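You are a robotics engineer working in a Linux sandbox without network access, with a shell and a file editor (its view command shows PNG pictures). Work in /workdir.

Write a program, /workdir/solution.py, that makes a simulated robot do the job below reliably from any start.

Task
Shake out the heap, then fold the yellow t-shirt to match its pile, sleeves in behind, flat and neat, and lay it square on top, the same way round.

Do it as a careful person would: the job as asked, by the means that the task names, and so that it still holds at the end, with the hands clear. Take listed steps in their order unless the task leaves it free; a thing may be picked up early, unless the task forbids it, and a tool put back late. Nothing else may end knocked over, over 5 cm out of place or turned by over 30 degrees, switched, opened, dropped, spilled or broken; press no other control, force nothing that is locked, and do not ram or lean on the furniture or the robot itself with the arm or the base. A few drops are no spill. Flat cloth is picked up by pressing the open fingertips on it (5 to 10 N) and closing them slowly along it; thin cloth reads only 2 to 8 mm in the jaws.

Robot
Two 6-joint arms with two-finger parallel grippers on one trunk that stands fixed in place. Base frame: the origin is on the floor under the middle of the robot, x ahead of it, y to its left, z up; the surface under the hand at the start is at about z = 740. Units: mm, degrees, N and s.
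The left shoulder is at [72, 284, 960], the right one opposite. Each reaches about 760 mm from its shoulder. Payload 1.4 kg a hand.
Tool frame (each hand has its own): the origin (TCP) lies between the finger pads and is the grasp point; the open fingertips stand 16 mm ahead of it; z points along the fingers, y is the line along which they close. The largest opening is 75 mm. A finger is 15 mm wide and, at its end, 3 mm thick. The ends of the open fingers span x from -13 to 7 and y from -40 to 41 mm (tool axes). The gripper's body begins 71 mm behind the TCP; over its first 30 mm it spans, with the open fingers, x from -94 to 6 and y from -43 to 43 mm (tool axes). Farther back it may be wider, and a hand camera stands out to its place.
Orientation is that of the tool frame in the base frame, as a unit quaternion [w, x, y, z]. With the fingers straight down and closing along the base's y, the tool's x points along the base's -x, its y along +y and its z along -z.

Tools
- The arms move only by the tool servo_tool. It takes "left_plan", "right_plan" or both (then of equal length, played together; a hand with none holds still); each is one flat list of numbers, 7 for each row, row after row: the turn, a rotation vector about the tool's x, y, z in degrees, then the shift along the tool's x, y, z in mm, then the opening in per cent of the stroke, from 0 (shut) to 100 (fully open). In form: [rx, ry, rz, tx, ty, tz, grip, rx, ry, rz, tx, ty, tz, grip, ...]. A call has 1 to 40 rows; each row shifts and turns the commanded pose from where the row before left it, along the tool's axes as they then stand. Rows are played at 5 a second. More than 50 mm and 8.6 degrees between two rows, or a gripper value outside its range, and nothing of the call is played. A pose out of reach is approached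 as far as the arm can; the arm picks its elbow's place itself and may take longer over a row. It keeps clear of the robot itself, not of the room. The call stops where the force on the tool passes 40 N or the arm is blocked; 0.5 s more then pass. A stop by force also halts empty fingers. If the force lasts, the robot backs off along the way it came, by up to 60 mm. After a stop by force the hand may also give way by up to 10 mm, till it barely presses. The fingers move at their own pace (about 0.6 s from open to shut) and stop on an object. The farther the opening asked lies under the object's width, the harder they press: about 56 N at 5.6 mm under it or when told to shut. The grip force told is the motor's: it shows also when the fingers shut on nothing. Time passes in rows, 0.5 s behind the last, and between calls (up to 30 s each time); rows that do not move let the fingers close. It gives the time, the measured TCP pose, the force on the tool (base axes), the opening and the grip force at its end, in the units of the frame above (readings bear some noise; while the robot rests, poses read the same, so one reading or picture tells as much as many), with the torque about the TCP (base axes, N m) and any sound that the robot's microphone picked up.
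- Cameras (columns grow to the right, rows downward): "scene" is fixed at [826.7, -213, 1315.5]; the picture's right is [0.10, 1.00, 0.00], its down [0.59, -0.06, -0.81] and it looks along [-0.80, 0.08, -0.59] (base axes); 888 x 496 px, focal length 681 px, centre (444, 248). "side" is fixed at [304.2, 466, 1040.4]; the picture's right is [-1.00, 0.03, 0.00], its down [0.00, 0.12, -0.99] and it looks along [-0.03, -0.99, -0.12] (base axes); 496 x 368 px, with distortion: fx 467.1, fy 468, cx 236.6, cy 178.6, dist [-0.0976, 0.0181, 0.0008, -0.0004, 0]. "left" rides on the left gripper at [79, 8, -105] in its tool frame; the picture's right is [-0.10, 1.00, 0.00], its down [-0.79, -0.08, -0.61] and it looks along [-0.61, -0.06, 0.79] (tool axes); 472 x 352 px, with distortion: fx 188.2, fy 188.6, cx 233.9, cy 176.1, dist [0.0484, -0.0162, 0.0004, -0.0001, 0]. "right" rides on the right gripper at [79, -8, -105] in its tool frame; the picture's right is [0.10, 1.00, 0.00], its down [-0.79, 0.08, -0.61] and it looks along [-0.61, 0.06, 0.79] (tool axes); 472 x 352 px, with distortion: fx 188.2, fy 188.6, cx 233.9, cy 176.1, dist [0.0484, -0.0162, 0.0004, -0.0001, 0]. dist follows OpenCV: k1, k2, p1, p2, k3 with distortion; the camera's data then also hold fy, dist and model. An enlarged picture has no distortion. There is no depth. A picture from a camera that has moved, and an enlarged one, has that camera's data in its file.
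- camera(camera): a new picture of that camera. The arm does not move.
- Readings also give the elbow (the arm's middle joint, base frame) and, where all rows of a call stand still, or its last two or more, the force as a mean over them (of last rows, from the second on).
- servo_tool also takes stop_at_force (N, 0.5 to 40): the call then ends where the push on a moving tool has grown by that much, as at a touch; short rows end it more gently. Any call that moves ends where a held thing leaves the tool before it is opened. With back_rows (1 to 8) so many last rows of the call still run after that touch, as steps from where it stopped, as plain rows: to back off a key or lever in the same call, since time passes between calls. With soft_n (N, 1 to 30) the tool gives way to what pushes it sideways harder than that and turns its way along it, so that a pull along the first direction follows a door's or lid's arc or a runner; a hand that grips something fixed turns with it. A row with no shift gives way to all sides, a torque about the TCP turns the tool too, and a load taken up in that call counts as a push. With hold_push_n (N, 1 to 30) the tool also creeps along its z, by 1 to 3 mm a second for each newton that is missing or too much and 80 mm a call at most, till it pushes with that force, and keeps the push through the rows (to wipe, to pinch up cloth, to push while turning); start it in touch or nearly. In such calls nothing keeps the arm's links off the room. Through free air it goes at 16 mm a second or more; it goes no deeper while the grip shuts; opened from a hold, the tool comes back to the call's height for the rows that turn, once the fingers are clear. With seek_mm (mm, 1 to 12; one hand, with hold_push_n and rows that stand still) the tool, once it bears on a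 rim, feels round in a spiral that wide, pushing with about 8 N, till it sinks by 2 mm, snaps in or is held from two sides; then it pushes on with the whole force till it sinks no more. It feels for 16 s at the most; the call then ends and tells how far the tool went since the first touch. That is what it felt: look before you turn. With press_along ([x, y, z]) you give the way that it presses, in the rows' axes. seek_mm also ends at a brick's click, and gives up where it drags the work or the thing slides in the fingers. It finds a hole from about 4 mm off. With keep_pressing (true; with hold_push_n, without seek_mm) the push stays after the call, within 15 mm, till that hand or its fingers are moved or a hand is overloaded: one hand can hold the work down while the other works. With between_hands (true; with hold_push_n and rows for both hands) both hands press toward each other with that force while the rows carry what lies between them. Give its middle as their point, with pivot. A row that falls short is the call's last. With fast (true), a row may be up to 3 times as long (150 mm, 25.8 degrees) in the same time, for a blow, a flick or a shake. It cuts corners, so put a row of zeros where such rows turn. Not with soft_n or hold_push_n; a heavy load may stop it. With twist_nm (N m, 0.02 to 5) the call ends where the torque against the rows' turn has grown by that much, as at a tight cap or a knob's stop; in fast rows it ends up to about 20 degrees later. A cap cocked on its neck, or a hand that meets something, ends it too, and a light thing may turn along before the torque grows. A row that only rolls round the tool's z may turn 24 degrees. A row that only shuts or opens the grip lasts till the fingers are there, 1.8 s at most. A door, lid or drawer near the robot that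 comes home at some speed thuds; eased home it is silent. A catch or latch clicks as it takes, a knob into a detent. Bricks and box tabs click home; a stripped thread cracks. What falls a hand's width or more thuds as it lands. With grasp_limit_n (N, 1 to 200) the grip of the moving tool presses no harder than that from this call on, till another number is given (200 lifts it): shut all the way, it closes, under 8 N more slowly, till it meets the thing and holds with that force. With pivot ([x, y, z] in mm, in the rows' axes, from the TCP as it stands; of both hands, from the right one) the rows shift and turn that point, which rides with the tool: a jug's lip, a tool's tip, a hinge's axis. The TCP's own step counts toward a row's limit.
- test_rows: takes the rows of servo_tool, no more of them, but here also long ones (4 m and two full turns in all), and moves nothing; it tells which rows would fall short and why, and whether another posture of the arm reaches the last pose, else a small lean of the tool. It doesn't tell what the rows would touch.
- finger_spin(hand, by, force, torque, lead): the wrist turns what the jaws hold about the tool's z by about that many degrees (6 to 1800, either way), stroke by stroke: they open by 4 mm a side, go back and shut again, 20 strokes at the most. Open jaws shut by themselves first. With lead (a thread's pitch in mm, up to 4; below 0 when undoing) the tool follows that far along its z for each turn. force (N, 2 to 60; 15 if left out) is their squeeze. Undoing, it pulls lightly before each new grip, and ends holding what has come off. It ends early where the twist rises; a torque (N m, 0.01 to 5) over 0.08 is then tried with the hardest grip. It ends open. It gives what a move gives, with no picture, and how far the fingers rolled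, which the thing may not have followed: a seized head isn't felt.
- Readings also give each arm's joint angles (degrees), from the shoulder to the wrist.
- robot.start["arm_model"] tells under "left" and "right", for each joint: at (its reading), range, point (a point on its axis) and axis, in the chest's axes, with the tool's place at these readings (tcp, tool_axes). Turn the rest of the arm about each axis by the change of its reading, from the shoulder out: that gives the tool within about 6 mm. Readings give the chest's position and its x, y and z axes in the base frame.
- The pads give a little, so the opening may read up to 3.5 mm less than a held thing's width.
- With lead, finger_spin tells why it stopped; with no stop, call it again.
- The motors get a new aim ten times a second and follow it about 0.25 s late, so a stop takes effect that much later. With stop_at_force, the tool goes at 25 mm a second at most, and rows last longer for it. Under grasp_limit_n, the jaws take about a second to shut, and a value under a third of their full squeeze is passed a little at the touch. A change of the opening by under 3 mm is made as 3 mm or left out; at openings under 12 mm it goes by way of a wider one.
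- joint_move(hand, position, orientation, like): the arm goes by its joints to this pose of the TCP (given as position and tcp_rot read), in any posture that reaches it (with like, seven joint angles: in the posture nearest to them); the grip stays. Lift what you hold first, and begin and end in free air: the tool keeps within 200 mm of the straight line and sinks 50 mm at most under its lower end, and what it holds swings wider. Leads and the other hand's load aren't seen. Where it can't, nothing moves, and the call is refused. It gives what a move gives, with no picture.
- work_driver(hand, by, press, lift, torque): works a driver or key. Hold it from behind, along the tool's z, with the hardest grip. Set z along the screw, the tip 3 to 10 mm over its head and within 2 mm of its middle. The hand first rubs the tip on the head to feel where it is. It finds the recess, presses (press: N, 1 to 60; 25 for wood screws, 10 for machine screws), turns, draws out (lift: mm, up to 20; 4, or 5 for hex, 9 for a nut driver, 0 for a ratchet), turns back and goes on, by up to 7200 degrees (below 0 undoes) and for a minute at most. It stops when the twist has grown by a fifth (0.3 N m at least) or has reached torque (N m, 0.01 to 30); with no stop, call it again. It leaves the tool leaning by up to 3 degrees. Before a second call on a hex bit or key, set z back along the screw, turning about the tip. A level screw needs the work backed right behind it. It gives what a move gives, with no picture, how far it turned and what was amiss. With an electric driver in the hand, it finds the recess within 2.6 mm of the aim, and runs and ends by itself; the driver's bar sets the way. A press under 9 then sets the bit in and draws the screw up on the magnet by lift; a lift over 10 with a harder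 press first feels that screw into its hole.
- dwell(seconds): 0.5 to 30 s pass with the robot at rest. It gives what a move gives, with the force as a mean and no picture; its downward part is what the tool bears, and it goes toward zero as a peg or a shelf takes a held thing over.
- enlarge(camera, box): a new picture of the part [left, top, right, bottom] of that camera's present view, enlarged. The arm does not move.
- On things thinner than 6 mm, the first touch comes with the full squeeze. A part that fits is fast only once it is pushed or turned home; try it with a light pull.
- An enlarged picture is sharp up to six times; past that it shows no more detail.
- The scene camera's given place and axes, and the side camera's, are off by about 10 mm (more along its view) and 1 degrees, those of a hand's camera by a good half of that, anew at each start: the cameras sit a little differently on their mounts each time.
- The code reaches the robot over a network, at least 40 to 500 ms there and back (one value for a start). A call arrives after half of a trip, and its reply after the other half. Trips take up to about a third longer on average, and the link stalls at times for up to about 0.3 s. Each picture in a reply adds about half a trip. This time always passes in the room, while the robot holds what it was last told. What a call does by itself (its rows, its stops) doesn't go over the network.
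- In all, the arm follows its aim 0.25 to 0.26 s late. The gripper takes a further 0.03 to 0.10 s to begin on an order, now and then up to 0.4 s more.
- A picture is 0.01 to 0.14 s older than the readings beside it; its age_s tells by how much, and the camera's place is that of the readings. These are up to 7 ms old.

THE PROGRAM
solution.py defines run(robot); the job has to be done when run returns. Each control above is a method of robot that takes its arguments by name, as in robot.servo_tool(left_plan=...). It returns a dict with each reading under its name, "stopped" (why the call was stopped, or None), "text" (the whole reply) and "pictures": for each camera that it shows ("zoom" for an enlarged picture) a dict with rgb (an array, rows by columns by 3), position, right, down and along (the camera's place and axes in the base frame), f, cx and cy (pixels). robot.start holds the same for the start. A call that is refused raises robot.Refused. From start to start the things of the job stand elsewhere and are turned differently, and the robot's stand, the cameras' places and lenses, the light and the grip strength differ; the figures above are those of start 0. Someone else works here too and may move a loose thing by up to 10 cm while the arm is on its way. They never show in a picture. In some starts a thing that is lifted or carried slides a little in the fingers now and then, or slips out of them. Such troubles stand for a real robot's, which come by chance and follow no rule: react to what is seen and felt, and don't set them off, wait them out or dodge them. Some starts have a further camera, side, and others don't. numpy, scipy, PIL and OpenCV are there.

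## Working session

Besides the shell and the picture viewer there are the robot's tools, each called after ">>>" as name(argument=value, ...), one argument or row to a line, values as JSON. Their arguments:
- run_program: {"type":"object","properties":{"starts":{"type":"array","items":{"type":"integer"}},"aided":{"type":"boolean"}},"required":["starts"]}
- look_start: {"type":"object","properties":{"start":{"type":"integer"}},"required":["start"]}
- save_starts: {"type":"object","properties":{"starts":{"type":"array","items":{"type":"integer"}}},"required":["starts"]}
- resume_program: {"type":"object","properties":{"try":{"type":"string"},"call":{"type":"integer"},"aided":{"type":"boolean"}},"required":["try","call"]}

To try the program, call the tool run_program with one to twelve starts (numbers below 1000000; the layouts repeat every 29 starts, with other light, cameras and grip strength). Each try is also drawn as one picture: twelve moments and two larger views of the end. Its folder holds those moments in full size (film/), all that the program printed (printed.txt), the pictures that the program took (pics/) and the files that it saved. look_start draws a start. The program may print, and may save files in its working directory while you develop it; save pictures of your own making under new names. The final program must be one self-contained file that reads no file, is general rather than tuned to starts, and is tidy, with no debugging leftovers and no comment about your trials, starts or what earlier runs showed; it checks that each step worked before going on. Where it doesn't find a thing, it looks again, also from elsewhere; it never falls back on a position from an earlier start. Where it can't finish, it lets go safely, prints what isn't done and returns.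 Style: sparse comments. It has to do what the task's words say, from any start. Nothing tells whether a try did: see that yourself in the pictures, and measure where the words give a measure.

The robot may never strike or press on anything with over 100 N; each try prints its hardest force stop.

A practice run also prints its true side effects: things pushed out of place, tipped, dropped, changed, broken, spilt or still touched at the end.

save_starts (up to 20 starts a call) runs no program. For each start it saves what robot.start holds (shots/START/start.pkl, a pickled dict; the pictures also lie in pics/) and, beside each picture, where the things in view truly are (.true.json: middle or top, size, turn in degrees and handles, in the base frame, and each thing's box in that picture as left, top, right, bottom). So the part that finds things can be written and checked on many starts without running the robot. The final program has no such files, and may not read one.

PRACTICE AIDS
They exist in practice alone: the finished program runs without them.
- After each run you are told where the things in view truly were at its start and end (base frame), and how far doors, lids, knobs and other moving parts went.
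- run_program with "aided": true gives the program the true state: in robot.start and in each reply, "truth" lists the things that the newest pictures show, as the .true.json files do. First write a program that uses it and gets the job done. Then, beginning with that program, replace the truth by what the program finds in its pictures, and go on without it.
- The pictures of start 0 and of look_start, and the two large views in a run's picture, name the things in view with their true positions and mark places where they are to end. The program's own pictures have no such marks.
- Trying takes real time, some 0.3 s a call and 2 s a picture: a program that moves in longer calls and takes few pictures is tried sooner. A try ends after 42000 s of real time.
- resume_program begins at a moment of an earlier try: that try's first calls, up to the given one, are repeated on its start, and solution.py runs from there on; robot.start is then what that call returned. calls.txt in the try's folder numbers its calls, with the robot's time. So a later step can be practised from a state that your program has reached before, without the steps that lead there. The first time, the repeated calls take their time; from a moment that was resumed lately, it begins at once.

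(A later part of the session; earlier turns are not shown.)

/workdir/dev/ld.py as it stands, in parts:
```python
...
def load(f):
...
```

```bash
cd /workdir/dev; cat p_job.py
```

```text
# ---------------------------------------------------------------- handling cloth

def tool_axes(closing, tilt=(0.0, 0.0)):
    """Fingers down and closing along a heading, then tilted by a horizontal vector of degrees."""
    return turned(np.r_[-left_of(tilt), 0]) @ rot(UP, closing - 90) @ rot(Y, 180)


Grip = namedtuple("Grip", "xy normal tolerance turn", defaults=(30.0, 0.0))


class Hands(Rig):
    shift = {}

    def pinch_axes(self, hand, grip, beside):
        """Tool axes with both fingertips level, closing along the grip's normal or near it, with room to turn."""
        off, flip, tilt = (a.ravel() for a in np.meshgrid(np.arange(-90, 90, 7.5), (0, 180), np.arange(-64, 65, 4.0)))
        R = rot(UP, heading(grip.normal) + off + flip - 90) @ rot(Y, 180 - tilt)
        p = at(grip.xy) + np.outer(7.5 * np.abs(np.sin(np.radians(tilt))), UP)
        roll = inverse(hand, p, R)[0][5]
        good = reachable(hand, p, R, self.front) & (slack(hand, p - 20 * UP, R) > 3) & (slack(hand, p + 50 * UP, R) > 3) & (abs(roll) < 103)
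        cost = (off / grip.tolerance) ** 2 + (tilt / 35) ** 2 + (roll / 200) ** 2 + (np.maximum(abs(roll - grip.turn) - 105, 0) / 30) ** 2
        cost += (np.maximum(BEAM + 70 - (p + R @ BULK[0])[:, 0], 0) / 30) ** 2
        for k in sorted(np.nonzero(good)[0], key=cost.__getitem__):
            if not beside or gap({**beside, hand: (p[k], R[k])}) > CLEARANCE + 22:
                return p[k], R[k]
        raise OutOfReach("the cloth lies out of reach")

    def bite(self, p, R, normal, scoop, deeper):
        """The pose, the opening and the shift to where the fingertips meet. One of them stays, so that no cloth is dragged."""
        way = R[:2, 1] * np.sign(R[:2, 1] @ normal + 1e-6)
        if not scoop:
            return p - np.r_[normal * deeper, 0], R, 30.0, -way * 13 * min(1.0, 2 * way @ normal)
        steps = np.arange(0, 56, 2.0)
        rims = [steps[np.r_[sample(grown(self.mask, 4), p[:2] + side * np.outer(steps[:-1], way)) < 0.5, True].argmax()] for side in (1, -1)]
        if sum(rims) <= 60:
            return p + np.r_[way * (rims[0] - rims[1]) / 2 - normal * deeper, 0], R, sum(rims) + 10, np.zeros(2)
        way, outer, inner = way * np.sign(rims[1] - rims[0] + 1), min(*rims, 32) + 4 - deeper, scoop + deeper
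        tilted = rot(np.r_[left_of(way), 0], 9 - deeper / 2) @ R
        return p + np.r_[way * (outer - inner) / 2, 3], tilted, outer + inner, -way * (outer + inner - 5) / 2

    def approach(self, poses, grips, above):
        paths = {}
        for h, (p, stance) in poses.items():
            now = self.target(h)[0]
            paths[h] = [(np.r_[now[:2], max(now[2], p[2] + 90)], None, None), (p + 90 * UP, stance, grips[h]), (p + above * UP, None, None)]
        self.go(speed=75, turn=16, **paths)

    def aim(self, hand, p, height):
        """The command that brings the hovering hand over p, by its own camera and its tracking error."""
        shift, agreement = misplacement(self.view(hand), self.colour, self.mask, p[:2], height)
        lag, self.shift[hand] = self.position(hand) - self.target(hand)[0], shift
        self.note("aim", hand, shift, agreement, lag)
        if agreement < 0.6:
            raise Failed("the cloth is not where it was seen")
        return p + np.r_[shift - lag[:2], 0]

    def pressing(self, hand, p, depth):
        """The command that presses at p; a stretched arm would slide outward."""
        out = (p - BASE[hand])[:2]
        return p - depth * np.r_[unit(out) * np.interp(np.linalg.norm(out), [420, 560, 700], [0.1, 0.5, 0.7]), 1]

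    def press(self, points, extra=0.0):
        """Sets the fingertips down until the soft arm gives way, and tells how deep each hand is then commanded."""
        depth = {h: np.interp(np.linalg.norm((p - BASE[h])[:2]), [220, 350, 700], [2, 9 + extra, 24 + extra]) for h, p in points.items()}
        paths = {h: [(p + 8 * UP, None, None), (self.pressing(h, p, depth[h]), None, None, 3)] for h, p in points.items()}
        for _ in range(4):
            self.go(speed=18, **paths)
            short = [h for h in points if self.position(h)[2] - self.target(h)[0][2] < 11 and self.force(h)[2] < 12]
            if not short:
                break
            depth.update({h: 1.2 * depth[h] + 4 for h in short})
            paths = {h: [(self.pressing(h, p, depth[h]), None, None, 2)] for h, p in points.items()}
        return depth

    def pinch(self, scoop=0, **grips):
        """Takes the cloth, with one fingertip beyond its edge and one scoop mm farther in. A hand that misses bites deeper."""
        chosen = {}
        for h, grip in grips.items():
            chosen[h] = self.pinch_axes(h, grip, chosen)
        empty = list(grips)
        for deeper in (0, 7, 14):
            self.close_on({h: self.bite(*chosen[h], unit(grips[h].normal), scoop, deeper) for h in empty}, scoop > 0)
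            empty = [h for h in grips if not self.holding(h)]
            if not empty:
                return
        raise Failed("the fingers did not catch the cloth")

    def close_on(self, bites, layered):
        width = {h: opening / 0.75 for h, (_, _, opening, _) in bites.items()}
        meet = {h: np.r_[shift, 0] for h, (*_, shift) in bites.items()}
        self.approach({h: (p, stance_of(h, p, R)) for h, (p, R, *_) in bites.items()}, width, 34 if layered else 28)
        points = {h: self.aim(h, p, 8 if layered else 3) for h, (p, *_) in bites.items()}
        depth = self.press(points, 3 * layered)
        self.note("pressed", *points)
        lead = {h: layered * abs(left_of((p - BASE[h])[:2]) @ unit(meet[h][:2]) / 600) ** 2 for h, p in points.items()}
        steps = ((0.35, 0.6, 0), (0.7, 1, 2), (1, 0.8, 0), (1, 0.3, 3))
        self.go(**{h: [(self.pressing(h, p + meet[h] * (k + ahead * lead[h]), depth[h] + sink), None, width[h] * max(0, 1 - 1.2 * k))
                       for k, ahead, sink in steps] for h, p in points.items()})
        self.note("closed", *points)
        self.go(**{h: [(p + meet[h] + 12 * UP, None, 0)] for h, p in points.items()})
        self.note("pinched", *points)

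    def holding(self, *hands):
        return all(self.opening(h) > 0.6 for h in hands)

    def tilted(self, hand, p, tilt, turn=0.0):
        """The stance at p that keeps the present closing heading, turned, and tilts the fingers."""
        return stance_of(hand, p, tool_axes(self.closing(hand) + turn, tilt))

    def let_go(self, width=36, **away):
        """Opens a little and draws the fingers off, each hand its given way, and up."""
        steps = ((2, 0, 0.6), (4, 1, 1), (12, 6, 1), (24, 22, 1), (36, 70, 1))
        self.go(**{h: [(self.target(h)[0] + np.r_[way * a, b], None, width * c) for a, b, c in steps] for h, way in away.items()})

    def closing(self, hand):
        R = axes_of(hand, *self.target(hand))
        upright = turned(np.degrees(np.arccos(-R[2, 2])) * unit(np.cross(R[:, 2], -UP))) @ R
        return heading(upright[:2, 1])

    def upright(self, hand, p, closing):
        """A stance with the fingers down; the left hand leans away from the right arm when it comes near."""
        stance = stance_of(hand, p, tool_axes(closing))
        if hand == "right":
            return stance
        return 30, np.interp(p[:2] @ self.along, [-40, 100], [-25, 0]), np.clip(stance[2], -30, 20)

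    def pair(self, points, turn=0.0):
        """Poses for both hands close together, leaning apart as far as they must."""
        inward = unit((points["left"] - points["right"])[:2])
        for lean in range(0, 40, 4):
            stances = {"left": np.add(self.upright("left", points["left"], self.closing("left") + turn), (lean, 0, 0)),
                       "right": self.tilted("right", points["right"], inward * lean, turn)}
            poses = {h: within_reach(h, points[h], stances[h], self.front) for h in BASE}
            if gap({h: (p, axes_of(h, p, stance)) for h, (p, stance) in poses.items()}) > CLEARANCE + 16:
                break
        return {h: (*pose, None) for h, pose in poses.items()}

    def take_line(self):
        """Notes how far apart the hands hold the cloth and how they stand to the line between them."""
        line = (self.position("right") - self.position("left"))[:2]
        self.apart = np.linalg.norm(line)
        self.twist = {h: self.closing(h) - heading(line) for h in BASE}

    def line(self, left, back, height):
        """Both hands holding the cloth square to back, the left one over left."""
        across = -left_of(back)
        points = {"left": at(left, height), "right": at(left + across * self.apart, height)}
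        return {h: (p, self.upright(h, p, heading(across) + self.twist[h]), None) for h, p in points.items()}

    def both(self, rows):
        return {h: [row[h] for row in rows] for h in BASE}

    def span(self):
        return np.linalg.norm(self.position("left") - self.position("right"))

    def stretch(self, middle, back, height, step):
        """Draws the hands apart until the cloth holds them back."""
        while self.apart < 520:
            self.apart += step
            self.go(**self.both([self.line(middle + left_of(back) * self.apart / 2, back, height)]))
            deficit = np.linalg.norm(self.target("left")[0] - self.target("right")[0]) - self.span()
            self.note("stretch", self.apart, self.span())
            if deficit > 16 or not self.holding(*BASE):
                break
        self.apart = self.span() + 2

    def lane(self, inset, back):
        """Where the middle of the held edge comes to lie: as far from the pile as the arms and the clutter allow."""
        for u in range(-140, 80, 15):
            middle = self.along * u + self.into * (self.edge + inset)
            left = middle + left_of(back) * self.apart / 2
            room = np.linspace(middle + left_of(back) * 150, middle - left_of(back) * 230, 40) - back * 45
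            rows = [self.line(left + back * 200, back, 170), self.line(left + back * 40, back, 30), self.line(left, back, 5)]
            if not sample(self.clutter, room).any() and np.allclose(within_reach("left", *rows[-1]["left"][:2], self.front)[0], at(left, 5)):
                if self.possible(**self.both(rows)):
                    return middle
        raise Failed("there is no room to lay the shirt out")

    def shake_and_lay(self, inset, angle, step):
        """Lifts what both hands hold, stretches and shakes it, and draws it out over the table."""
        back, drop = toward(heading(self.along) - angle), HEM[1]
        self.take_line()
        now = {h: self.target(h)[0] for h in BASE}
        over = self.along * 230 + self.into * (self.edge + inset + 20)
        shift = np.r_[(over - (now["left"] + now["right"])[:2] / 2) * 0.3, 140]
        row = lambda middle, height: self.line(middle + left_of(back) * self.apart / 2, back, height)
        self.go(speed=55, **self.both([{h: (now[h] + shift, None, None) for h in BASE}, row(over, drop + 40)]))
        self.stretch(over, back, drop + 40, step)
        self.note("hung", *BASE)
        if not self.holding(*BASE):
            raise Failed("the shirt slipped out of the fingers")
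        self.go(speed=140, turn=20, **self.both([row(over, drop + 120), row(over, drop + 25)] * 2 + [row(over, drop + 50)]))
        end = self.lane(inset, back)
        drop = np.interp(self.apart, [300, 400], [drop, drop - 70])
        start = end + back * (drop + 65)
        self.note("lane", end, self.apart)
        self.go(speed=25, **self.both([row(start, drop + 50)]))
        self.go(speed=42, **self.both([row(start - back * 12, drop - 50), row(end + back * drop * 0.6, drop * 0.42),
                                       row(end + back * 50, 28), row(end, 6)]))
        self.note("laid", *BASE)
        held = self.holding(*BASE)
        self.let_go(left=left_of(back), right=-back * 0.5)
        self.clear_left()
        return held

    def clear_left(self):
        p = self.target("left")[0]
        self.go(speed=90, turn=18, left=[(0.5 * (p + PARKED["left"]) + 30 * UP, (25, 0, 0), None), (PARKED["left"], (10, 0, 0), 100)])

    def survey(self, xy, near=-190, far=170):
        """Views from above of the table around xy."""
        head, radius = radial("right", xy), np.linalg.norm(xy - BASE["right"][:2])
        radii = np.clip(np.linspace(radius + near + 30, radius + far - 110, 3 if far - near > 300 else 2), 220, 500)
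        now = self.target("right")[0]
        if now[2] < TABLE + 100:
            self.go(right=[(now + 90 * UP, None, None)])
        return [self.look("right", polar("right", head, r, 1000), (0, 0, 0)) for r in radii]

    def turn_over(self, outward, goal, arch):
        """Carries the edge in the right hand over to goal in an arch, turning the hand as the cloth turns."""
        start = self.position("right")[:2]
        turn = np.clip(-2 * wrap(self.closing("right") - heading(outward), 180), -60, 60)
        height = arch * np.linalg.norm(goal - start) / 2
        points = [at(start + (goal - start) * (1 - np.cos(a)) / 2, 13 + max(0, height - 10) * np.sin(a)) for a in np.radians([40, 70, 100, 130, 160, 180])]
        self.go(speed=35, turn=14, right=[(p, self.tilted("right", p, outward * 40 * k, turn * k), None) for p, k in zip(points, (0.1, 0.3, 0.55, 0.8, 1, 1))])
        held = self.holding("right")
        self.note("folded", "right")
        self.let_go(right=-outward)
        return held

    def fold_hem_corner(self, shape, sign):
        outward, local = sign * shape.across, shape.local(self.cloth) * [sign, 1]
        xy = extreme(self.cloth[(local[:, 1] > 280) & (local[:, 0] > 60)], outward + 0.8 * shape.down, 28)
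        self.note("corner", uv(xy), shape.local(xy))
        self.pinch(11, right=Grip(xy, unit(outward + 0.25 * shape.down), 30))
        across, down = shape.local(self.position("right")[:2] - self.shift["right"]) * [sign, 1]
        self.note("held at", across, down)
        return self.turn_over(outward, shape.place((sign * (2 * 87 - across), down - 14)) + self.shift["right"], 1.0)

    def fold_sleeve(self, shape, sign):
        """Takes a sleeve by its tip and turns it in, together with the side of the body."""
        outward, local = sign * shape.across, shape.local(self.cloth) * [sign, 1]
        normal = unit(outward - 0.17 * shape.down)
        xy = extreme(self.cloth[(local[:, 1] < 215) & (local[:, 0] > 110)], normal, 28)
        self.note("sleeve", uv(xy), shape.local(xy))
        self.pinch(11, right=Grip(xy, normal, 35))
        self.note("held at", shape.local(self.position("right")[:2] - self.shift["right"]))
        return self.turn_over(outward, shape.place((sign * -30, 80)) + self.shift["right"], 0.8)

    def fold_sides(self, shape):
        far = np.sign(shape.across @ self.into)
        for sign in (far, -far):
            overhang = self.edge + 26 - shape.place((sign * 230, 100)) @ self.into
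            if overhang > 5:
                middle = shape.place((far * 45, 195))
                self.slide(middle, middle + self.into * (overhang + 12), 0)
                self.look_at_shirt("slid")
                shape = refit(Shape(shape.neck + self.into * overhang, shape.down), self.mask, sign)
            self.fold_hem_corner(shape, sign)
            self.look_at_shirt("corner")
            self.fold_sleeve(shape, sign)
            self.look_at_shirt("side")
            shape = refit(shape, self.mask, -sign) if sign == far else shape
        return Box(self.mask, -shape.down)

    def look_at_shirt(self, tag):
        self.see_shirt(self.survey(self.middle))

    def fold_in_half(self, strip):
        """Turns the collar end of the strip over onto its hem end."""
        down, far = -strip.collar, strip.across * np.sign(strip.across @ self.into)
        out = {"left": -far, "right": far}
        self.pinch(14, **{h: Grip(extreme(self.cloth, out[h] - down, 26), 0.3 * out[h] - down) for h in BASE})
        first = {h: self.position(h)[:2] for h in BASE}
        tips = {h: [extreme(self.cloth, out[h] + side * down, 26) + self.shift[h] for side in (-1, 1)] for h in BASE}
        aside = np.mean([(hem - shoulder) @ far for shoulder, hem in tips.values()])
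        way = {h: down * ((shoulder + hem - 2 * first[h]) @ down + 4) + far * aside for h, (shoulder, hem) in tips.items()}
        rows = []
        for a in np.radians([35, 65, 95, 125, 150, 168, 180]):
            points = {h: at(first[h] + way[h] * (1 - np.cos(a)) / 2, 18 + (0.37 * way[h] @ down - 18) * np.sin(a)) for h in BASE}
            rows.append(self.pair(points))
        self.go(speed=36, **self.both(rows))
        self.note("halved", *BASE)
        held = self.holding(*BASE)
        self.let_go(**{h: unit(down + 0.6 * out[h]) for h in BASE})
        self.clear_left()
        return held

    def lift_onto(self, pack, pile):
        """Takes the folded shirt by the side that faces the pile and draws it up and over, in an arch that spares the pile's edge."""
        ahead, out = pack.across, {"left": -pack.collar, "right": pack.collar}
        corners = {h: extreme(self.cloth, 1.3 * out[h] + ahead, 24) for h in BASE}
        self.pinch(26, left=Grip(corners["left"], ahead), right=Grip(corners["right"] - 10 * pack.collar, ahead))
        local = {h: np.array([pack.across, pack.collar]) @ (self.position(h)[:2] - self.shift[h] - pack.middle) + [0, side]
                 for h, side in zip(BASE, (-2, 2))}
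        rows, travel = [], np.linalg.norm(pile.middle - pack.middle)
        for short, height in ((travel - 15, 10), (170, 75), (80, 98), (38, 72), (10, 32), (0, 10)):
            k = 1 - short / travel
            points = {h: at(pack.between(pile, k).place(*local[h]) + self.shift[h], self.level + height) for h in BASE}
            rows.append(self.pair(points, k * pack.turn_to(pile)))
        self.go(speed=24, **self.both(rows))
        self.note("drawn", *BASE)
        held = self.holding(*BASE)
        self.let_go(**{h: unit(pile.across + 0.6 * out[h]) for h in BASE})
        self.clear_left()
        return held

    def slide(self, start, goal, turn, height=4.0):
        """Presses the open fingertips on the cloth and slides it over the table, turning it."""
        roll = turn - wrap(radial("right", goal) - radial("right", start))
        points = [(at(start + (goal - start) * k, height), (0, 0, roll * (0.5 - k))) for k in np.linspace(0, 1, 5)]
        self.approach({"right": points[0]}, {"right": 100}, 30)
        lag = np.r_[(self.position("right") - self.target("right")[0])[:2], 0]
        depth = self.press({"right": points[0][0] - lag}, 3)
        self.note("pressed", "right")
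        self.go(speed=24, turn=8, right=[(p - depth["right"] * UP, stance, None) for p, stance in points[1:]])
        lag = np.r_[(self.position("right") - self.target("right")[0])[:2], 0]
        self.go(right=[(self.target("right")[0] - lag, None, None)])
        self.note("slid", "right")
        self.go(right=[(at(goal, height + 15), None, None), (at(goal, height + 90), None, None)])

    def shove(self, box, goal, height):
        """Slides folded cloth toward goal, going a little too far because it lags behind the fingers."""
        way = goal.middle - box.middle
        self.slide(box.middle, goal.middle + 0.08 * way + 4 * unit(way), 1.12 * box.turn_to(goal), height)

    def inspect(self, xy):
        """Two views of a small thing, from its left and from its right."""
        distance = np.linalg.norm(xy - BASE["right"][:2])
        radius, spread = np.clip(distance - 70, 240, 510), np.degrees(85 / distance)
        lean = np.interp(distance, [580, 760], [0, 22])
        self.rise("right")
        return [self.look("right", polar("right", radial("right", xy) + side * spread, radius, 1000), (lean, 0, 0)) for side in (-1, 1)]

    def rise(self, hand):
        now = self.target(hand)[0]
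        if now[2] < TABLE + 110:
            self.go(**{hand: [(at(now, 150), None, None)]})

    def draw_pile(self, pile, goal):
        """Draws the pile by the side of one fingertip, set down where the pile will swing round to goal as it trails."""
        lever, turn = 50.0, pile.turn_to(goal)
        bearings = np.arange(0, 360, 3.0)
        starts, ends = pile.middle + lever * toward(bearings).T, goal.middle + lever * toward(bearings + turn).T
        before = np.radians(wrap(bearings - heading((ends - starts).T)))
        after = 2 * np.arctan(np.tan(before / 2) * np.exp(-np.linalg.norm(ends - starts, axis=1) * lever / (72 ** 2 + lever ** 2)))
        cost = abs(np.degrees(after - before) - turn) + 4 * abs(before) + np.maximum(np.linalg.norm(starts - BASE["right"][:2], axis=1) - 722, 0)
        start, end = at(starts[cost.argmin()], self.level), at(ends[cost.argmin()], self.level)
        self.rise("right")
        self.go(right=[(start + 80 * UP, (58, 0, 90), 0), (start + 16 * UP, None, None)])
        depth = self.press({"right": start})
        self.note("on pile", "right")
        self.go(speed=16, right=[(self.pressing("right", end + np.r_[unit((end - start)[:2]) * 5, 0], depth["right"]), None, None)])
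        self.note("drawn", "right")
        self.go(right=[(end + 12 * UP, None, None), (end + 110 * UP, (30, 0, 45), 100)])

    def push_pile(self, pile, goal):
        """Pushes the pile to goal along the table, its corner between the open fingertips."""
        way = goal.middle - pile.middle
        corner = min(np.array([(1, 1), (1, -1), (-1, 1), (-1, -1)]), key=lambda c: pile.place(*c) @ toward(radial("right", pile.middle)))

        def pose(box, short, height):
            diagonal = heading(box.middle - box.place(*corner))
            skew = wrap(radial("right", box.middle) - diagonal)
            skew = np.clip(skew - np.clip(skew, -18, 18), -25, 25)
            p = at(box.place(*corner * box.size / 2) + 32 * toward(diagonal - skew) - short * toward(diagonal), height)
            lean = np.interp(np.linalg.norm((p - BASE["right"])[:2]), [450, 680], [30, 50])
            return p, stance_of("right", p, tool_axes(diagonal + skew + 90, toward(diagonal + skew) * lean)), 100

        self.rise("right")
        self.go(right=[pose(pile, 50, 120), pose(pile, 34, 30)])
        self.go(speed=16, right=[pose(pile, 32, 0)])
        self.note("behind", "right")
        self.go(speed=14, turn=5, right=[pose(pile, 0, 2)] + [pose(pile.between(goal, k), -4, 2) for k in (0.33, 0.67, 1)])
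        self.note("pushed", "right")
        self.go(right=[pose(goal, 35, 14), pose(goal, 70, 60), pose(goal, 90, 150)])

    def learn_bench(self, views):
        self.colour = table_colour(views)
        top = TopView(views, self.colour)
        self.front = front_edge(pieces(grown(grown(top.surely_table, -4), 4))[0])
        self.into, self.along, self.edge = self.front[:2], left_of(self.front[:2]), self.front[2]
        raised = TopView(views, self.colour, 30)
        boxes = [(Box(m, self.into), m) for m in pieces(raised.cloth, 12000) if (raised.yellow & m).sum() > 0.7 * m.sum()]
        if len(boxes) < 2:
            raise Failed("the heap and the pile were not both found")
        self.pile, pile = max(boxes, key=lambda b: b[0].fill + (raised.blue & b[1]).sum() * 1e-3)
        self.level = 41.0
        heap = next(m for _, m in boxes if m is not pile)
        self.middle = GRID[heap].mean(0)
        self.clutter = grown(grown(~top.table & (top.quality > 0.2) & (GRID @ self.into > self.edge + 50) & ~grown(heap, 45), -6), 6)

    def see_shirt(self, views):
        self.top = TopView(views, self.colour, 4)
        found = pieces(self.top.cloth & ~grown(self.clutter, 10), 8000)
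        if not found:
            raise Failed("the shirt is not to be seen")
        self.mask = min(found, key=lambda m: np.linalg.norm(GRID[m] - self.middle, axis=1).min())
        self.middle = GRID[self.mask].mean(0)
        self.cloth = GRID[self.mask & (GRID @ self.into > self.edge + 6)]

    def corner(self, direction):
        return extreme(self.cloth, direction)

    def pinch_both(self, left, right, outward):
        self.pinch(left=Grip(left, toward(radial("left", left) + 90), 25), right=Grip(right, outward, 45, -40))

    def note(self, *what):
        pass
```

```bash
cd /workdir/dev; cat dv.py mk.py fake.py; echo ------; cat e24.py; echo -----; cat e42.py
```

```text
# ================================================================ dev only
import pickle, time, base64, zlib, os
np.set_printoptions(precision=0, suppress=True, linewidth=200)
LATER = 0
LOG = open("log.txt", "w", buffering=1)
T0 = time.time()


def say(*a):
    print(*a, file=LOG)


def tab(u, v, z):
    return np.array([(u + v) / 2 ** .5, (u - v) / 2 ** .5, z])


def uv(p):
    p = np.array(p, float)
    return np.r_[(p[0] + p[1]) / 2 ** .5, (p[0] - p[1]) / 2 ** .5, p[2:]]


STAND = {s: (0, 0) for s in range(29)}
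for ss, d in [((6, 16, 26, 27), (0, 50)), ((1, 8, 28), (50, 0)), ((2, 10), (-50, 50)), ((5,), (-50, 100)), ((19, 21), (-100, 50))]:
    for s in ss:
        STAND[s] = d


class Proxy:
    def __init__(self, robot, count=0):
        self.r, self.n, self.start, self.Refused = robot, count, robot.start, robot.Refused
        self.t = robot.start["time"]
        self.truth = {}
        self.piles = None
        self.both = []
        self.take(robot.start)

    def take(self, r):
        piles = [t for t in r.get("truth", []) if "folded" in t["name"]]
        if piles:
            self.piles = max(piles, key=lambda t: t["centre"][2])
            self.both = piles
        for t in r.get("truth", []):
            self.truth[t["name"]] = t

    @property
    def shirt(self):
        return self.truth.get("yellow t-shirt")

    def __getattr__(self, name):
        f = getattr(self.r, name)

        def call(**kw):
            t0 = time.time()
            r = f(**kw)
            self.n += 1
            self.take(r)
            if "time" in r:
                self.t = r["time"]
            for l in r.get("text", "").split("\n"):
                if "out of reach" in l or "leant" in l:
                    say("   !! call", self.n, l[:170])
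            if r.get("stopped"):
                say("   !! call", self.n, name, "stopped:", r["stopped"])
            return r
        return call


def show(g, tag, *hands):
    for h in hands or ["right"]:
        say("%-8s #%d t=%.1f %s" % (tag, g.robot.n, g.robot.t, h[0]), "uv", uv(g.position(h)), "err", uv(g.reading(h)[0] - g.command[h][0]),
            "F", uv(g.force(h)), "open", g.opening(h), "st", g.target(h)[1])


def show_truth(g, tag):
    t = g.robot.shirt
    if t:
        say("==", tag, "#%d" % g.robot.n, "t=%.0f" % g.robot.t, "top", t.get("top_z"), "open", t.get("lies_open"))


def dump(g, tag, views, **more):
    pickle.dump(dict(views=[v.__dict__ for v in views], truth=g.robot.truth, pile=g.robot.piles, cal={h: c.__dict__ for h, c in g.cal.items()}, **more),
                open("v%03d_%s.pkl" % (g.robot.n, tag), "wb"))


def checkpoint(g, **more):
    state = {k: v for k, v in g.__dict__.items() if k not in ("robot", "last", "cal", "top", "shape")}
    state["pile"] = g.pile.__dict__
    pickle.dump(dict(n=g.robot.n, start=g.robot.number, rig=state, cal={h: c.__dict__ for h, c in g.cal.items()}, truth=g.robot.truth, piles=g.robot.piles,
                     last={k: v for k, v in g.last.items() if k not in ("pictures", "arm_model")}, more=more), open("c%03d.pkl" % g.robot.n, "wb"))


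def begin(robot):
    if RESUME is None:
        p = Proxy(robot)
        p.number = which(robot)
        return Hands(p), {}
    c = pickle.loads(zlib.decompress(base64.b64decode(RESUME)))
    p = Proxy(robot, c["n"])
    p.number = c["start"]
    p.truth = {**c["truth"], **p.truth}
    p.piles = p.piles or c["piles"]
    p.start = c["last"]
    g = Hands(p)
    g.__dict__.update(c["rig"])
    g.pile = Box.__new__(Box)
    g.pile.__dict__.update(c["rig"]["pile"])
    for h in g.cal:
        g.cal[h].__dict__.update(c["cal"][h])
    if LATER and not FAKE:
        p.n, g.last = LATER, robot.start
        g.command = {h: g.reading(h) for h in BASE}
        g.grip = {h: 0.0 if g.opening(h) < 12 else min(100.0, g.opening(h) / 0.75) for h in BASE}
    if g.front is None:
        g.front = np.r_[T(0, 1), 350 + STAND[p.number][1]]
        g.colour = {0: (-.23, .105), 1: (-.255, .107), 3: (-.282, .105), 5: (-.223, .133), 19: (-.26, .141)}[p.number]
    return g, c["more"]


def which(robot):
    table = {0: [270.4, -22.9, 985.1, 264.1, -293.0, 982.9], 1: [272.0, -12.9, 985.1, 293.8, -356.4, 983.1], 2: [269.3, -33.0, 985.1, 318.3, -431.6, 983.5], 3: [302.5, 302.1, 981.9, 263.9, -291.6, 982.4], 4: [271.3, -16.7, 985.3, 262.5, -293.9, 982.7], 5: [305.7, 297.9, 982.8, 280.9, -393.2, 983.1], 6: [269.6, -38.9, 985.6, 261.9, -296.2, 983.0], 7: [272.3, -7.2, 985.1, 242.2, -308.6, 1024.0], 8: [271.4, 11.7, 984.9, 280.1, -277.0, 1032.7], 9: [271.4, 1.0, 985.1, 264.3, -290.9, 982.4], 10: [270.7, -20.7, 985.3, 301.9, -360.0, 983.1], 11: [302.8, 299.7, 982.5, 289.8, -335.6, 983.4], 12: [270.1, -32.7, 985.9, 332.1, -344.9, 984.2], 13: [305.6, 301.1, 982.8, 261.7, -361.6, 982.5], 14: [271.6, -1.0, 984.9, 238.6, -362.8, 982.5], 15: [269.9, -14.0, 984.9, 268.6, -288.4, 1009.7], 16: [271.8, -19.9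, 985.8, 253.1, -300.3, 1007.7], 17: [271.5, -20.0, 985.6, 266.0, -383.9, 982.8], 18: [272.0, -2.7, 985.1, 249.2, -304.0, 982.5], 19: [274.4, -46.9, 985.1, 323.9, -392.4, 983.3], 20: [271.8, -31.2, 985.5, 328.2, -380.2, 983.2], 21: [305.8, 297.9, 983.9, 331.4, -370.6, 983.3], 22: [271.6, -0.5, 984.9, 245.4, -373.8, 982.6], 23: [269.1, -39.0, 985.7, 280.1, -357.4, 982.8], 24: [272.4, -19.5, 985.5, 270.3, -323.3, 982.4], 25: [305.5, 300.0, 982.4, 279.1, -435.8, 982.9], 26: [270.7, -21.7, 986.0, 247.5, -304.4, 982.6], 27: [270.0, -33.1, 985.9, 244.1, -372.9, 1005.3], 28: [273.0, -19.0, 985.2, 301.4, -407.8, 983.2]}
    key = np.array(robot.start["left_position"] + robot.start["right_position"])
    return min(table, key=lambda s: np.linalg.norm(key - table[s]))


FAKE = os.getcwd() == "/tmp/fake"


def T(u, v):
    return tab(u, v, 0)[:2]


def H(du, dv):
    return heading(T(du, dv))


def peek(g, tag, xy, near=-190, far=170):
    views = g.survey(xy, near, far)
    dump(g, tag, views)
    show_truth(g, tag)
    if FAKE:
        views = FAKE_VIEWS(tag)
    g.see_shirt(views)
    checkpoint(g)
    return views


def note(g, tag, *what):
    if what and all(isinstance(w, str) and w in BASE for w in what):
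        show(g, tag, *what)
    else:
        say("   ", tag, *[np.round(w, 2) if isinstance(w, (float, np.floating)) else w for w in what])


Hands.note = note
if FAKE:
    misplacement = lambda *a: (np.zeros(2), 1.0)


def shirt_of(views, near, height=4.0):
    if FAKE:
        return np.zeros(GRID.shape[:2], bool)
    top = TopView(views, table_colour(views), height)
    return min(pieces(top.cloth, 8000), key=lambda m: np.linalg.norm(GRID[m].mean(0) - near))


def show_pile(g):
    say("   PILE", [(uv(t["centre"]).round().tolist(), t["yaw"], t["tilt"]) for t in g.robot.both])


def box_of(views, near, collar, height=8.0):
    """centre, collar direction, width, length"""
    if FAKE:
        return near, collar, 180, 200
    pts = outline(shirt_of(views, near, height)).astype(np.float32)
    c, _, a = cv2.minAreaRect(pts)
    d = toward(heading(collar) + wrap(a - heading(collar), 90))
    out = np.array(c), d, np.ptp(pts @ left_of(d)), np.ptp(pts @ d)
    say("   box", uv(out[0]), uv(d * 100), np.array(out[2:]))
    return out


def FAKE_VIEWS(tag):
    import sys
    sys.path.insert(0, "/workdir/dev")
    import ld, json
    table = json.load(open("/workdir/dev/fakeviews.json"))
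    return ld.load("/workdir/runs/" + table.get(tag, table["default"]))["views"]




def boxed(g, tag, near, height, collar=None):
    views = g.inspect(near)
    dump(g, tag, views)
    show_pile(g)
    show_truth(g, tag)
    if FAKE:
        b = g.pile.moved(near, 0)
        b.mask = g.mask
        return b
    b = measure(views, g.colour, near, height, collar)
    say("==", tag, "#%d" % g.robot.n, uv(b.middle), "theta %.0f" % (45 - heading(b.collar)), b.size, "fill %.2f" % b.fill)
    return b


def unbox(d):
    b = Box.__new__(Box)
    b.__dict__.update(d)
    return b


Hands.look_at_shirt = lambda g, tag, *a: peek(g, tag, g.middle, *a)
import sys,base64,zlib
import pickle
def patched(f):
    c=pickle.load(open(f,'rb')); X=pickle.load(open('/workdir/dev/newcal.pkl','rb'))
    if 'height' in c['cal']['right'] or 'touches' in c['cal']['right'] or ('gripper' in c['cal']['right'] and c['cal']['right']['x'][12]>.2):
        for h in c['cal']: c['cal'][h]={'hand':h,'gripper':c['cal'][h]['gripper'],'x':X[c['start']][h]}
    if 'front' not in c['rig']:
        import numpy as np
        c['rig']['front']=None
        c['rig']['command']={h:(p+R@np.array([-3,0,16.]),R) for h,(p,R) in c['rig']['command'].items()}
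    if 'clutter' not in c['rig']:
        import ld
        g=ld.Hands.__new__(ld.Hands); g.learn_bench(ld.load('/workdir/runs/010_start%d/v043_cal.pkl'%c['start'])['views'])
        c['rig'].update(g.__dict__); c['rig']['pile']=g.pile.__dict__
    from scipy import ndimage
    for h in c['cal']:
        if 'clear' not in c['cal'][h]: c['cal'][h]['clear']=ndimage.binary_erosion(~c['cal'][h].pop('gripper'),iterations=4)
    return pickle.dumps(c)
# mk.py experiment.py [checkpoint.pkl]
parts=[open('/workdir/dev/'+f).read() for f in ('p_geo.py','p_rig.py','p_see.py','p_job.py','dv.py') if __import__('os').path.exists('/workdir/dev/'+f)]
res='RESUME = None\n' if len(sys.argv)<3 or sys.argv[2]=='-' else 'RESUME = "%s"\n'%base64.b64encode(zlib.compress(patched(sys.argv[2]))).decode()
extra=''.join(a+'\n' for a in sys.argv[3:])
open('/workdir/solution.py','w').write(''.join(parts)+'\n'+res+extra+open('/workdir/dev/'+sys.argv[1]).read())
compile(open('/workdir/solution.py').read(),'s','exec')
# kinematic dry run of solution.py: catches coding errors and unreachable rows
import sys,pickle,os,numpy as np,importlib.util,glob,json
os.makedirs('/tmp/fake',exist_ok=True); os.chdir('/tmp/fake')
spec=importlib.util.spec_from_file_location('sol','/workdir/solution.py'); S=importlib.util.module_from_spec(spec); spec.loader.exec_module(S)
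from scipy.spatial.transform import Rotation as Rot
class Refused(Exception): pass
class Fake:
    Refused=Refused
    def __init__(s,n):
        s.start=pickle.load(open('/workdir/shots/%d/start.pkl'%n,'rb'))
        th={}
        for f in glob.glob('/workdir/shots/%d/pics/*.true.json'%n):
            for t in json.load(open(f))['things']: th[t['name']+str(t['centre'])]=t
        s.start['truth']=list(th.values())
        if S.RESUME:
            import base64,zlib
            c=pickle.loads(zlib.decompress(base64.b64decode(S.RESUME))); s.start.update(c['last']); s.start['truth']=list(c['truth'].values())
        s.t=s.start['time']; s.pose={}; s.grip={}
        for h in('left','right'):
            w,x,y,z=s.start[h+'_tcp_rot']; s.pose[h]=(np.array(s.start[h+'_position'],float),Rot.from_quat([x,y,z,w]).as_matrix()); s.grip[h]=100
    def reply(s):
        r=dict(time=s.t,stopped=None,text='',truth=s.start['truth'])
        for h,(p,R) in s.pose.items():
            r[h+'_position']=list(p+[0,0,max(0,742-(p+R@S.TCP_TO_TIP)[2])]); r[h+'_tcp_rot']=list(np.roll(Rot.from_matrix(R).as_quat(),1)); r[h+'_ft_force']=[0,0,max(0,756-p[2])]; r[h+'_opening']=max(3,s.grip[h]*.75)
        return r
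    def servo_tool(s,fast=False,**kw):
        for h in s.pose:
            if h+'_plan' in kw:
                rows=np.array(kw[h+'_plan']).reshape(-1,7); assert len(rows)<=40
                p,R=s.pose[h]
                for r in rows:
                    assert np.linalg.norm(r[:3])<(25.8 if fast else 8.6) and np.linalg.norm(r[3:6])<(150 if fast else 50) and 0<=r[6]<=100,r
                    p=p+R@r[3:6]; R=R@Rot.from_rotvec(np.radians(r[:3])).as_matrix()
                    if S.slack(h,p+R@S.TCP_TO_TIP,R)<-2: print('unreachable',h,p,S.inverse(h,p,R))
                s.pose[h]=p,R; s.grip[h]=r[6]
        s.t+=len(rows)*.2+.6
        return s.reply()
    def test_rows(s,**kw): return dict(text='every row is in reach')
    def dwell(s,seconds): s.t+=seconds; return s.reply()
    def camera(s,camera):
        pic=dict(s.start['pictures'][camera])
        if camera in s.pose:
            p,R=s.pose[camera]; place,axes=S.nominal_mount(camera); A=R@axes
            pic.update(position=p+R@(place+S.TCP_TO_TIP),right=A[:,0],down=A[:,1],along=A[:,2])
        return dict(pictures={camera:pic},truth=s.start['truth'])
    def enlarge(s,camera,box):
        r=s.camera(camera); return dict(pictures={'zoom':r['pictures'][camera]})
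def _cal(c,v):
    for k in c.values(): k.clear=np.ones((352,472),bool)
    return 0.0
S.calibrate=_cal
for n in sys.argv[1:]:
    f=Fake(int(n)); S.run(f); print('start',n,'time',f.t)
------


def run(robot):
    g, _ = begin(robot)
    peek(g, "heap", g.middle, -100, 100)
    d = g.into - g.along
    if g.pinch_both(g.corner(-d), g.corner(d), d):
        g.shake_and_lay(170, 3, 50)
    peek(g, "lay1", T(60, 560))
    a, b = g.along - g.into, g.along + g.into
    if g.pinch_both(g.corner(a), g.corner(b), b):
        g.shake_and_lay(165, 12, 20)
    peek(g, "lay2", T(90, 570))
-----


def run(robot):
    g, _ = begin(robot)
    g.level = 41.0
    g.look_at_shirt("flat")
    strip = g.fold_sides(fit_shirt(g.mask, None))
    say(uv(strip.middle), strip.size, 45 - heading(strip.collar))
    goal = strip.moved(strip.middle + g.into * (g.edge + 108 - strip.middle @ g.into), wrap(heading(g.along) - heading(strip.collar)))
    g.shove(strip, goal, 6)
    g.middle = goal.middle
    g.look_at_shirt("strip2")
    strip = Box(g.mask, g.along)
    g.fold_in_half(strip)
    pack = boxed(g, "half", strip.middle - 110 * strip.collar, 22, -strip.collar)
    goal = pack.moved(T(15, 500), wrap(heading(g.into) - heading(pack.collar)))
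    g.shove(pack, goal, 16)
    home = pile = boxed(g, "pile", g.pile.middle, g.level)
    goal = pile.moved(T(255, 500), wrap(heading(g.into) - heading(pile.collar)))
    for _ in range(3):
        g.draw_pile(pile, goal)
        pile = boxed(g, "pile", goal.middle, g.level)
        if np.linalg.norm(pile.middle - goal.middle) < 22 and abs(pile.turn_to(goal)) < 9:
            break
    pack = boxed(g, "pack", T(20, 500), 22, g.into)
    checkpoint(g, home=home.__dict__, pile=pile.__dict__, pack=pack.__dict__)
```

```bash
cd /workdir/runs; ls | tail -12; for t in 039 041 042; do echo "--- $t"; grep -E "on pile|drawn|PILE|== pile" ${t}_start3/log.txt | cut -c1-220; done; python3 - <<'E'
import json,glob
for f in sorted(glob.glob('/workdir/shots/3/pics/*.true.json'))[:4]:
    for t in json.load(open(f))['things']:
        if 'shirt' in t['name']: print(f[-22:], json.dumps(t)[:900])
E
```

```text
031_start7
032_start0
033_start3
034_start3
035_start3
036_start3
037_start3
038_start3
039_start3
040_start3
041_start3
042_start3
--- 039
   PILE [([509.0, 546.0, 770.0], -132.0, 0), ([513.0, 540.0, 750.0], -134.0, 0)]
== pile #211 [509. 550.] theta 87 [158. 191.] fill 0.95
on pile  #213 t=260.3 r uv [457. 545. 778.] err [ 9.  2. 21.] F [-0. -0.  1.] open 0.0 st [58. -0. 90.]
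drawn    #214 t=263.3 r uv [282. 525. 773.] err [13.  2. 16.] F [2. 0. 1.] open 0.0 st [58. -0. 90.]
   PILE [([335.0, 533.0, 770.0], -138.0, 0), ([344.0, 528.0, 750.0], -141.0, 0)]
== pile #219 [339. 541.] theta 94 [161. 190.] fill 0.94
   PILE [([335.0, 533.0, 770.0], -138.0, 0), ([344.0, 528.0, 750.0], -141.0, 0)]
--- 041
   PILE [([509.0, 546.0, 770.0], -132.0, 0), ([513.0, 540.0, 750.0], -134.0, 0)]
== pile #212 t=257 top 775.0 open 0.3
== pile #212 [509. 549.] theta 87 [158. 191.] fill 0.94
on pile  #214 t=261.9 r uv [454. 537. 778.] err [10.  2. 21.] F [1. 0. 2.] open 0.0 st [58. -0. 90.]
drawn    #215 t=265.8 r uv [210. 490. 773.] err [12.  4. 15.] F [1. 1. 1.] open 0.0 st [58. -0. 90.]
   PILE [([264.0, 515.0, 770.0], -144.0, 0), ([272.0, 508.0, 750.0], -147.0, 0)]
== pile #220 t=271 top 775.0 open 0.3
== pile #220 [268. 522.] theta 100 [160. 187.] fill 0.95
on pile  #223 t=276.7 r uv [286. 474. 774.] err [10.  3. 16.] F [-1. -0.  2.] open 0.0 st [58. -0. 90.]
drawn    #224 t=277.9 r uv [266. 453. 774.] err [12.  9. 15.] F [1. 1. 0.] open 0.0 st [58. -0. 90.]
   PILE [([253.0, 501.0, 770.0], -139.0, 0), ([260.0, 495.0, 750.0], -142.0, 0)]
== pile #229 t=283 top 775.0 open 0.3
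== pile #229 [255. 507.] theta 94 [160. 187.] fill 0.96
   PILE [([253.0, 501.0, 770.0], -139.0, 0), ([260.0, 495.0, 750.0], -142.0, 0)]
drawn    #240 t=298.5 l uv [309. 437. 784.] err [-8.  2. -3.] F [-0.  2. -0.] open 4.1 st [50.  0. 11.]
drawn    #240 t=298.5 r uv [315. 580. 792.] err [-3. -1.  5.] F [-2. -4.  1.] open 2.2 st [21. 16. 67.]
   PILE [([355.0, 533.0, 770.0], -159.0, 0), ([347.0, 515.0, 750.0], -157.0, 0)]
--- 042
   PILE [([509.0, 546.0, 770.0], -132.0, 0), ([513.0, 540.0, 750.0], -134.0, 0)]
   PILE [([509.0, 546.0, 770.0], -132.0, 0), ([513.0, 540.0, 750.0], -134.0, 0)]
== pile #210 t=252 top 787.0 open 0.26
== pile #210 [509. 549.] theta 87 [160. 192.] fill 0.94
on pile  #212 t=255.9 r uv [452. 539. 779.] err [ 8.  2. 21.] F [-0.  0.  1.] open 0.0 st [58. -0. 90.]
drawn    #213 t=259.8 r uv [197. 487. 752.] err [-1. -2. -6.] F [ 1. -0.  0.] open 0.0 st [58. -0. 90.]
   PILE [([420.0, 532.0, 770.0], -136.0, 0), ([501.0, 537.0, 750.0], -135.0, 0)]
== pile #218 t=265 top 787.0 open 0.26
== pile #218 [453. 541.] theta 91 [202. 184.] fill 0.94
on pile  #220 t=269.6 r uv [399. 527. 774.] err [ 7.  2. 14.] F [ 1. -1. -1.] open 0.0 st [58. -0. 90.]
drawn    #221 t=272.8 r uv [199. 485. 756.] err [ 1. -3. -3.] F [ 0. -0. -2.] open 0.0 st [58. -0. 90.]
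   PILE [([384.0, 523.0, 765.0], -134.0, 10), ([501.0, 537.0, 750.0], -135.0, 0)]
== pile #226 t=278 top 787.0 open 0.26
== pile #226 [430. 533.] theta 95 [252. 183.] fill 0.94
on pile  #229 t=283.7 r uv [375. 514. 769.] err [ 9.  1. 17.] F [ 1. -1.  1.] open 0.0 st [58. -0. 90.]
drawn    #230 t=286.5 r uv [203. 487. 755.] err [ 6. -1.  2.] F [ 1.  1. -1.] open 0.0 st [58. -0. 90.]
   PILE [([263.0, 485.0, 750.0], -115.0, 0), ([501.0, 537.0, 750.0], -135.0, 0)]
== pile #235 t=292 top 787.0 open 0.26
== pile #235 [252. 490.] theta 70 [151. 172.] fill 0.95
   PILE [([263.0, 485.0, 750.0], -115.0, 0)]
ics/000_left.true.json {"name": "yellow t-shirt", "centre": [398.0, -245.0, 773.0], "corners": [[364.0, -347.0, 747.0], [497.0, -267.0, 750.0], [400.0, -139.0, 755.0], [306.0, -221.0, 742.0]], "top_z": 852.0, "own_corners": [[473.0, -299.0, 750.0], [434.0, -225.0, 741.0], [389.0, -142.0, 745.0], [367.0, -335.0, 741.0]], "lies_open": 0.21, "neck": [311.0, -214.0, 745.0], "box": [-9, 143, 17, 197]}
cs/000_right.true.json {"name": "yellow t-shirt", "centre": [398.0, -245.0, 773.0], "corners": [[364.0, -347.0, 747.0], [497.0, -267.0, 750.0], [400.0, -139.0, 755.0], [306.0, -221.0, 742.0]], "top_z": 852.0, "own_corners": [[473.0, -299.0, 750.0], [434.0, -225.0, 741.0], [389.0, -142.0, 745.0], [367.0, -335.0, 741.0]], "lies_open": 0.21, "neck": [311.0, -214.0, 745.0], "box": [198, 115, 301, 202]}
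cs/000_scene.true.json {"name": "yellow t-shirt", "centre": [398.0, -245.0, 773.0], "corners": [[364.0, -347.0, 747.0], [497.0, -267.0, 750.0], [400.0, -139.0, 755.0], [306.0, -221.0, 742.0]], "top_z": 852.0, "own_corners": [[473.0, -299.0, 750.0], [434.0, -225.0, 741.0], [389.0, -142.0, 745.0], [367.0, -335.0, 741.0]], "lies_open": 0.21, "neck": [311.0, -214.0, 745.0], "box": [315, 337, 501, 496]}
ics/000_side.true.json {"name": "yellow t-shirt", "centre": [398.0, -245.0, 773.0], "corners": [[364.0, -347.0, 747.0], [497.0, -267.0, 750.0], [400.0, -139.0, 755.0], [306.0, -221.0, 742.0]], "top_z": 852.0, "own_corners": [[473.0, -299.0, 750.0], [434.0, -225.0, 741.0], [389.0, -142.0, 745.0], [367.0, -335.0, 741.0]], "lies_open": 0.21, "neck": [311.0, -214.0, 745.0], "box": [243, 253, 388, 380]}
```

```bash
cd /workdir/dev; cat mo.py st.py ld.py fakeviews.json; ls ../runs/042_start3 | head -50
```

```text
from ld import *
# mo.py 'glob,glob' cols scale [u0 u1 v0 v1]
fs=[f for p in sys.argv[1].split(',') for f in sorted(glob.glob('/workdir/runs/'+p+'*.pkl'))]
kw=dict(zip(('u0','u1','v0','v1'),map(int,sys.argv[4:])))
sheet([drawn(f,s=float(sys.argv[3]),**kw) for f in fs],int(sys.argv[2]),'a')
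from ld import *
# st.py TRY/vNNN height : raw views and a top view at that height with the true pile
ims=[]
for f in sys.argv[2:]:
    d=load(glob.glob('/workdir/runs/'+f+'*.pkl')[0]); V=d['views']
    c=uv(d['pile']['centre']).round()
    row=[cv2.resize(v.rgb[20:260,76:396],(533,400),interpolation=cv2.INTER_CUBIC) for v in (V[0],V[-1])]
    im,pt=tmosaic(V,int(c[0]-170),int(c[0]+170),int(c[1]-150),int(c[1]+150),.75,740+float(sys.argv[1]))
    k=toward(d['pile']['yaw']+90); P=np.array(d['pile']['centre'][:2])
    cv2.polylines(im,[np.array([pt(P+k*a*99.5+left_of(k)*b*90) for a,b in((1,1),(1,-1),(-1,-1),(-1,1))])],True,(0,0,255))
    t=d['truth'].get('yellow t-shirt')
    if t:
        cv2.polylines(im,[np.array([pt(p) for p in t['corners']])],True,(255,0,0))
        for p in t['own_corners'][:2]: cv2.circle(im,pt(p),3,(255,0,0),-1)
    ims.append(np.hstack(row+[im[:400]]))
cv2.imwrite('/workdir/v/a.jpg',np.vstack(ims)[...,::-1])
import pickle,glob,os,sys
import numpy as np, cv2
from vis import sheet
src=''.join(open('/workdir/dev/'+f).read() for f in ('p_geo.py','p_rig.py','p_see.py','p_job.py') if os.path.exists('/workdir/dev/'+f))
exec(compile(src,'lib','exec'))
np.set_printoptions(precision=1,suppress=True,linewidth=200)
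def tab(u,v,z=740): return np.array([(u+v)/2**.5,(u-v)/2**.5,z])
def uv(p):
    p=np.array(p,float); return np.r_[(p[0]+p[1])/2**.5,(p[0]-p[1])/2**.5,p[2:]]
def load(f):
    d=pickle.load(open(f,'rb'))
    cal={}
    for h,c in d['cal'].items():
        cal[h]=Calibration(h); cal[h].__dict__.update(c)
        if 'gripper' in c: cal[h].clear=ndimage.binary_erosion(~c['gripper'],iterations=4)
    V=[]
    old=cal['right'].x[12]>.2 and 'gripper' in d['cal']['right']
    if old:
        X=pickle.load(open('/workdir/dev/newcal.pkl','rb'))[int(f.split('start')[1].split('/')[0])]
        for h in cal: cal[h].x=X[h]
    for x in d['views']:
        v=View.__new__(View); v.__dict__.update(x); V.append(v)
        if old: cal[v.hand].correct(v)
        if not hasattr(v,'clear'):
            v.clear=cal[v.hand].clear
    d['views']=V; d['cal']=cal
    return d
def tmosaic(views,u0=-250,u1=620,v0=280,v1=980,s=1.5,z=743):
    # table frame picture: u to the left, v upward (as the robot sees it)
    Vv,U=np.meshgrid(np.arange(v1,v0,-s),np.arange(u1,u0,-s),indexing='ij')
    P=np.stack([(U+Vv)/2**.5,(U-Vv)/2**.5,U*0+z],-1)
    out=np.zeros(U.shape+(3,),np.float32); W=np.zeros(U.shape,np.float32)
    for v in views:
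        px=v.project(P).astype(np.float32)
        im=cv2.remap(v.rgb,px[...,0],px[...,1],cv2.INTER_LINEAR).astype(np.float32)
        ok=cv2.remap(v.clear.astype(np.uint8),px[...,0],px[...,1],cv2.INTER_NEAREST)>0
        d=P-v.p; r=np.linalg.norm(d,axis=-1)
        w=ok*((-d[...,2]/r)**2*400/r*(v.K[0,0]/188)**.3)**20
        out+=im*w[...,None]; W+=w
    im=(out/np.maximum(W,1e-30)[...,None]).astype(np.uint8)
    def pt(p):
        q=uv(p); return int((u1-q[0])/s),int((v1-q[1])/s)
    for u in range(int(np.ceil(u0/100))*100,u1,100):
        c=int((u1-u)/s); im[::6,c:c+1]=(255,255,255); cv2.putText(im,str(u),(c,im.shape[0]-3),0,.4,(255,0,0))
    for v in range(int(np.ceil(v0/100))*100,v1,100):
        r=int((v1-v)/s); im[r:r+1,::6]=(255,255,255); cv2.putText(im,str(v),(0,r),0,.4,(255,0,0))
    return im,pt
def drawn(f,truth=True,**kw):
    d=load(f); im,pt=tmosaic(d['views'],**kw)
    t=d['truth'].get('yellow t-shirt')
    if truth and t and 'own_corners' in t:
        for k,c in enumerate(t['own_corners']+[t['neck']]): cv2.circle(im,pt(c),3,[(255,0,0),(255,0,0),(0,0,255),(0,0,255),(255,0,255)][k],-1)
    cv2.putText(im,f.split('runs/')[-1][:-4],(3,14),0,.5,(255,0,0),1)
    return im

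def uvview(img,u0=-250,u1=620,v0=280,v1=980,s=1.5):
    Vv,U=np.meshgrid(np.arange(v1,v0,-s),np.arange(u1,u0,-s),indexing='ij')
    P=(np.stack([(U+Vv)/2**.5,(U-Vv)/2**.5],-1)-ORIGIN)/CELL
    im=cv2.remap(np.clip(img,0,255).astype(np.uint8),P[...,1].astype(np.float32),P[...,0].astype(np.float32),cv2.INTER_LINEAR)
    def pt(p):
        q=uv(p); return int((u1-q[0])/s),int((v1-q[1])/s)
    return im,pt
def edge(m): return m&~ndimage.binary_erosion(m)
{"heap": "010_start3/v043_cal.pkl", "flat": "024_start3/v095_lay2.pkl", "strip": "025_start3/v138_strip.pkl", "half": "029_start3/v168_turned.pkl", "default": "022_start0/v151_laid.pkl", "flat1": "024_start3/v095_lay2.pkl", "flat2": "024_start3/v095_lay2.pkl", "flat3": "024_start3/v095_lay2.pkl", "flat4": "024_start3/v095_lay2.pkl", "flat5": "024_start3/v095_lay2.pkl", "strip2": "037_start3/v175_strip2.pkl", "turned": "029_start3/v168_turned.pkl", "corner": "024_start3/v095_lay2.pkl", "slid": "036_start3/v139_flat3.pkl", "side": "036_start3/v127_flat2.pkl"}c101.pkl
c115.pkl
c129.pkl
c141.pkl
c157.pkl
c171.pkl
c183.pkl
c239.pkl
calls.txt
film
film.png
log.txt
pics
printed.txt
solution.py
v101_flat.pkl
v115_corner.pkl
v129_side.pkl
v141_slid.pkl
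v157_corner.pkl
v171_side.pkl
v183_strip2.pkl
v197_half.pkl
v210_pile.pkl
v218_pile.pkl
v226_pile.pkl
v235_pile.pkl
v239_pack.pkl
```

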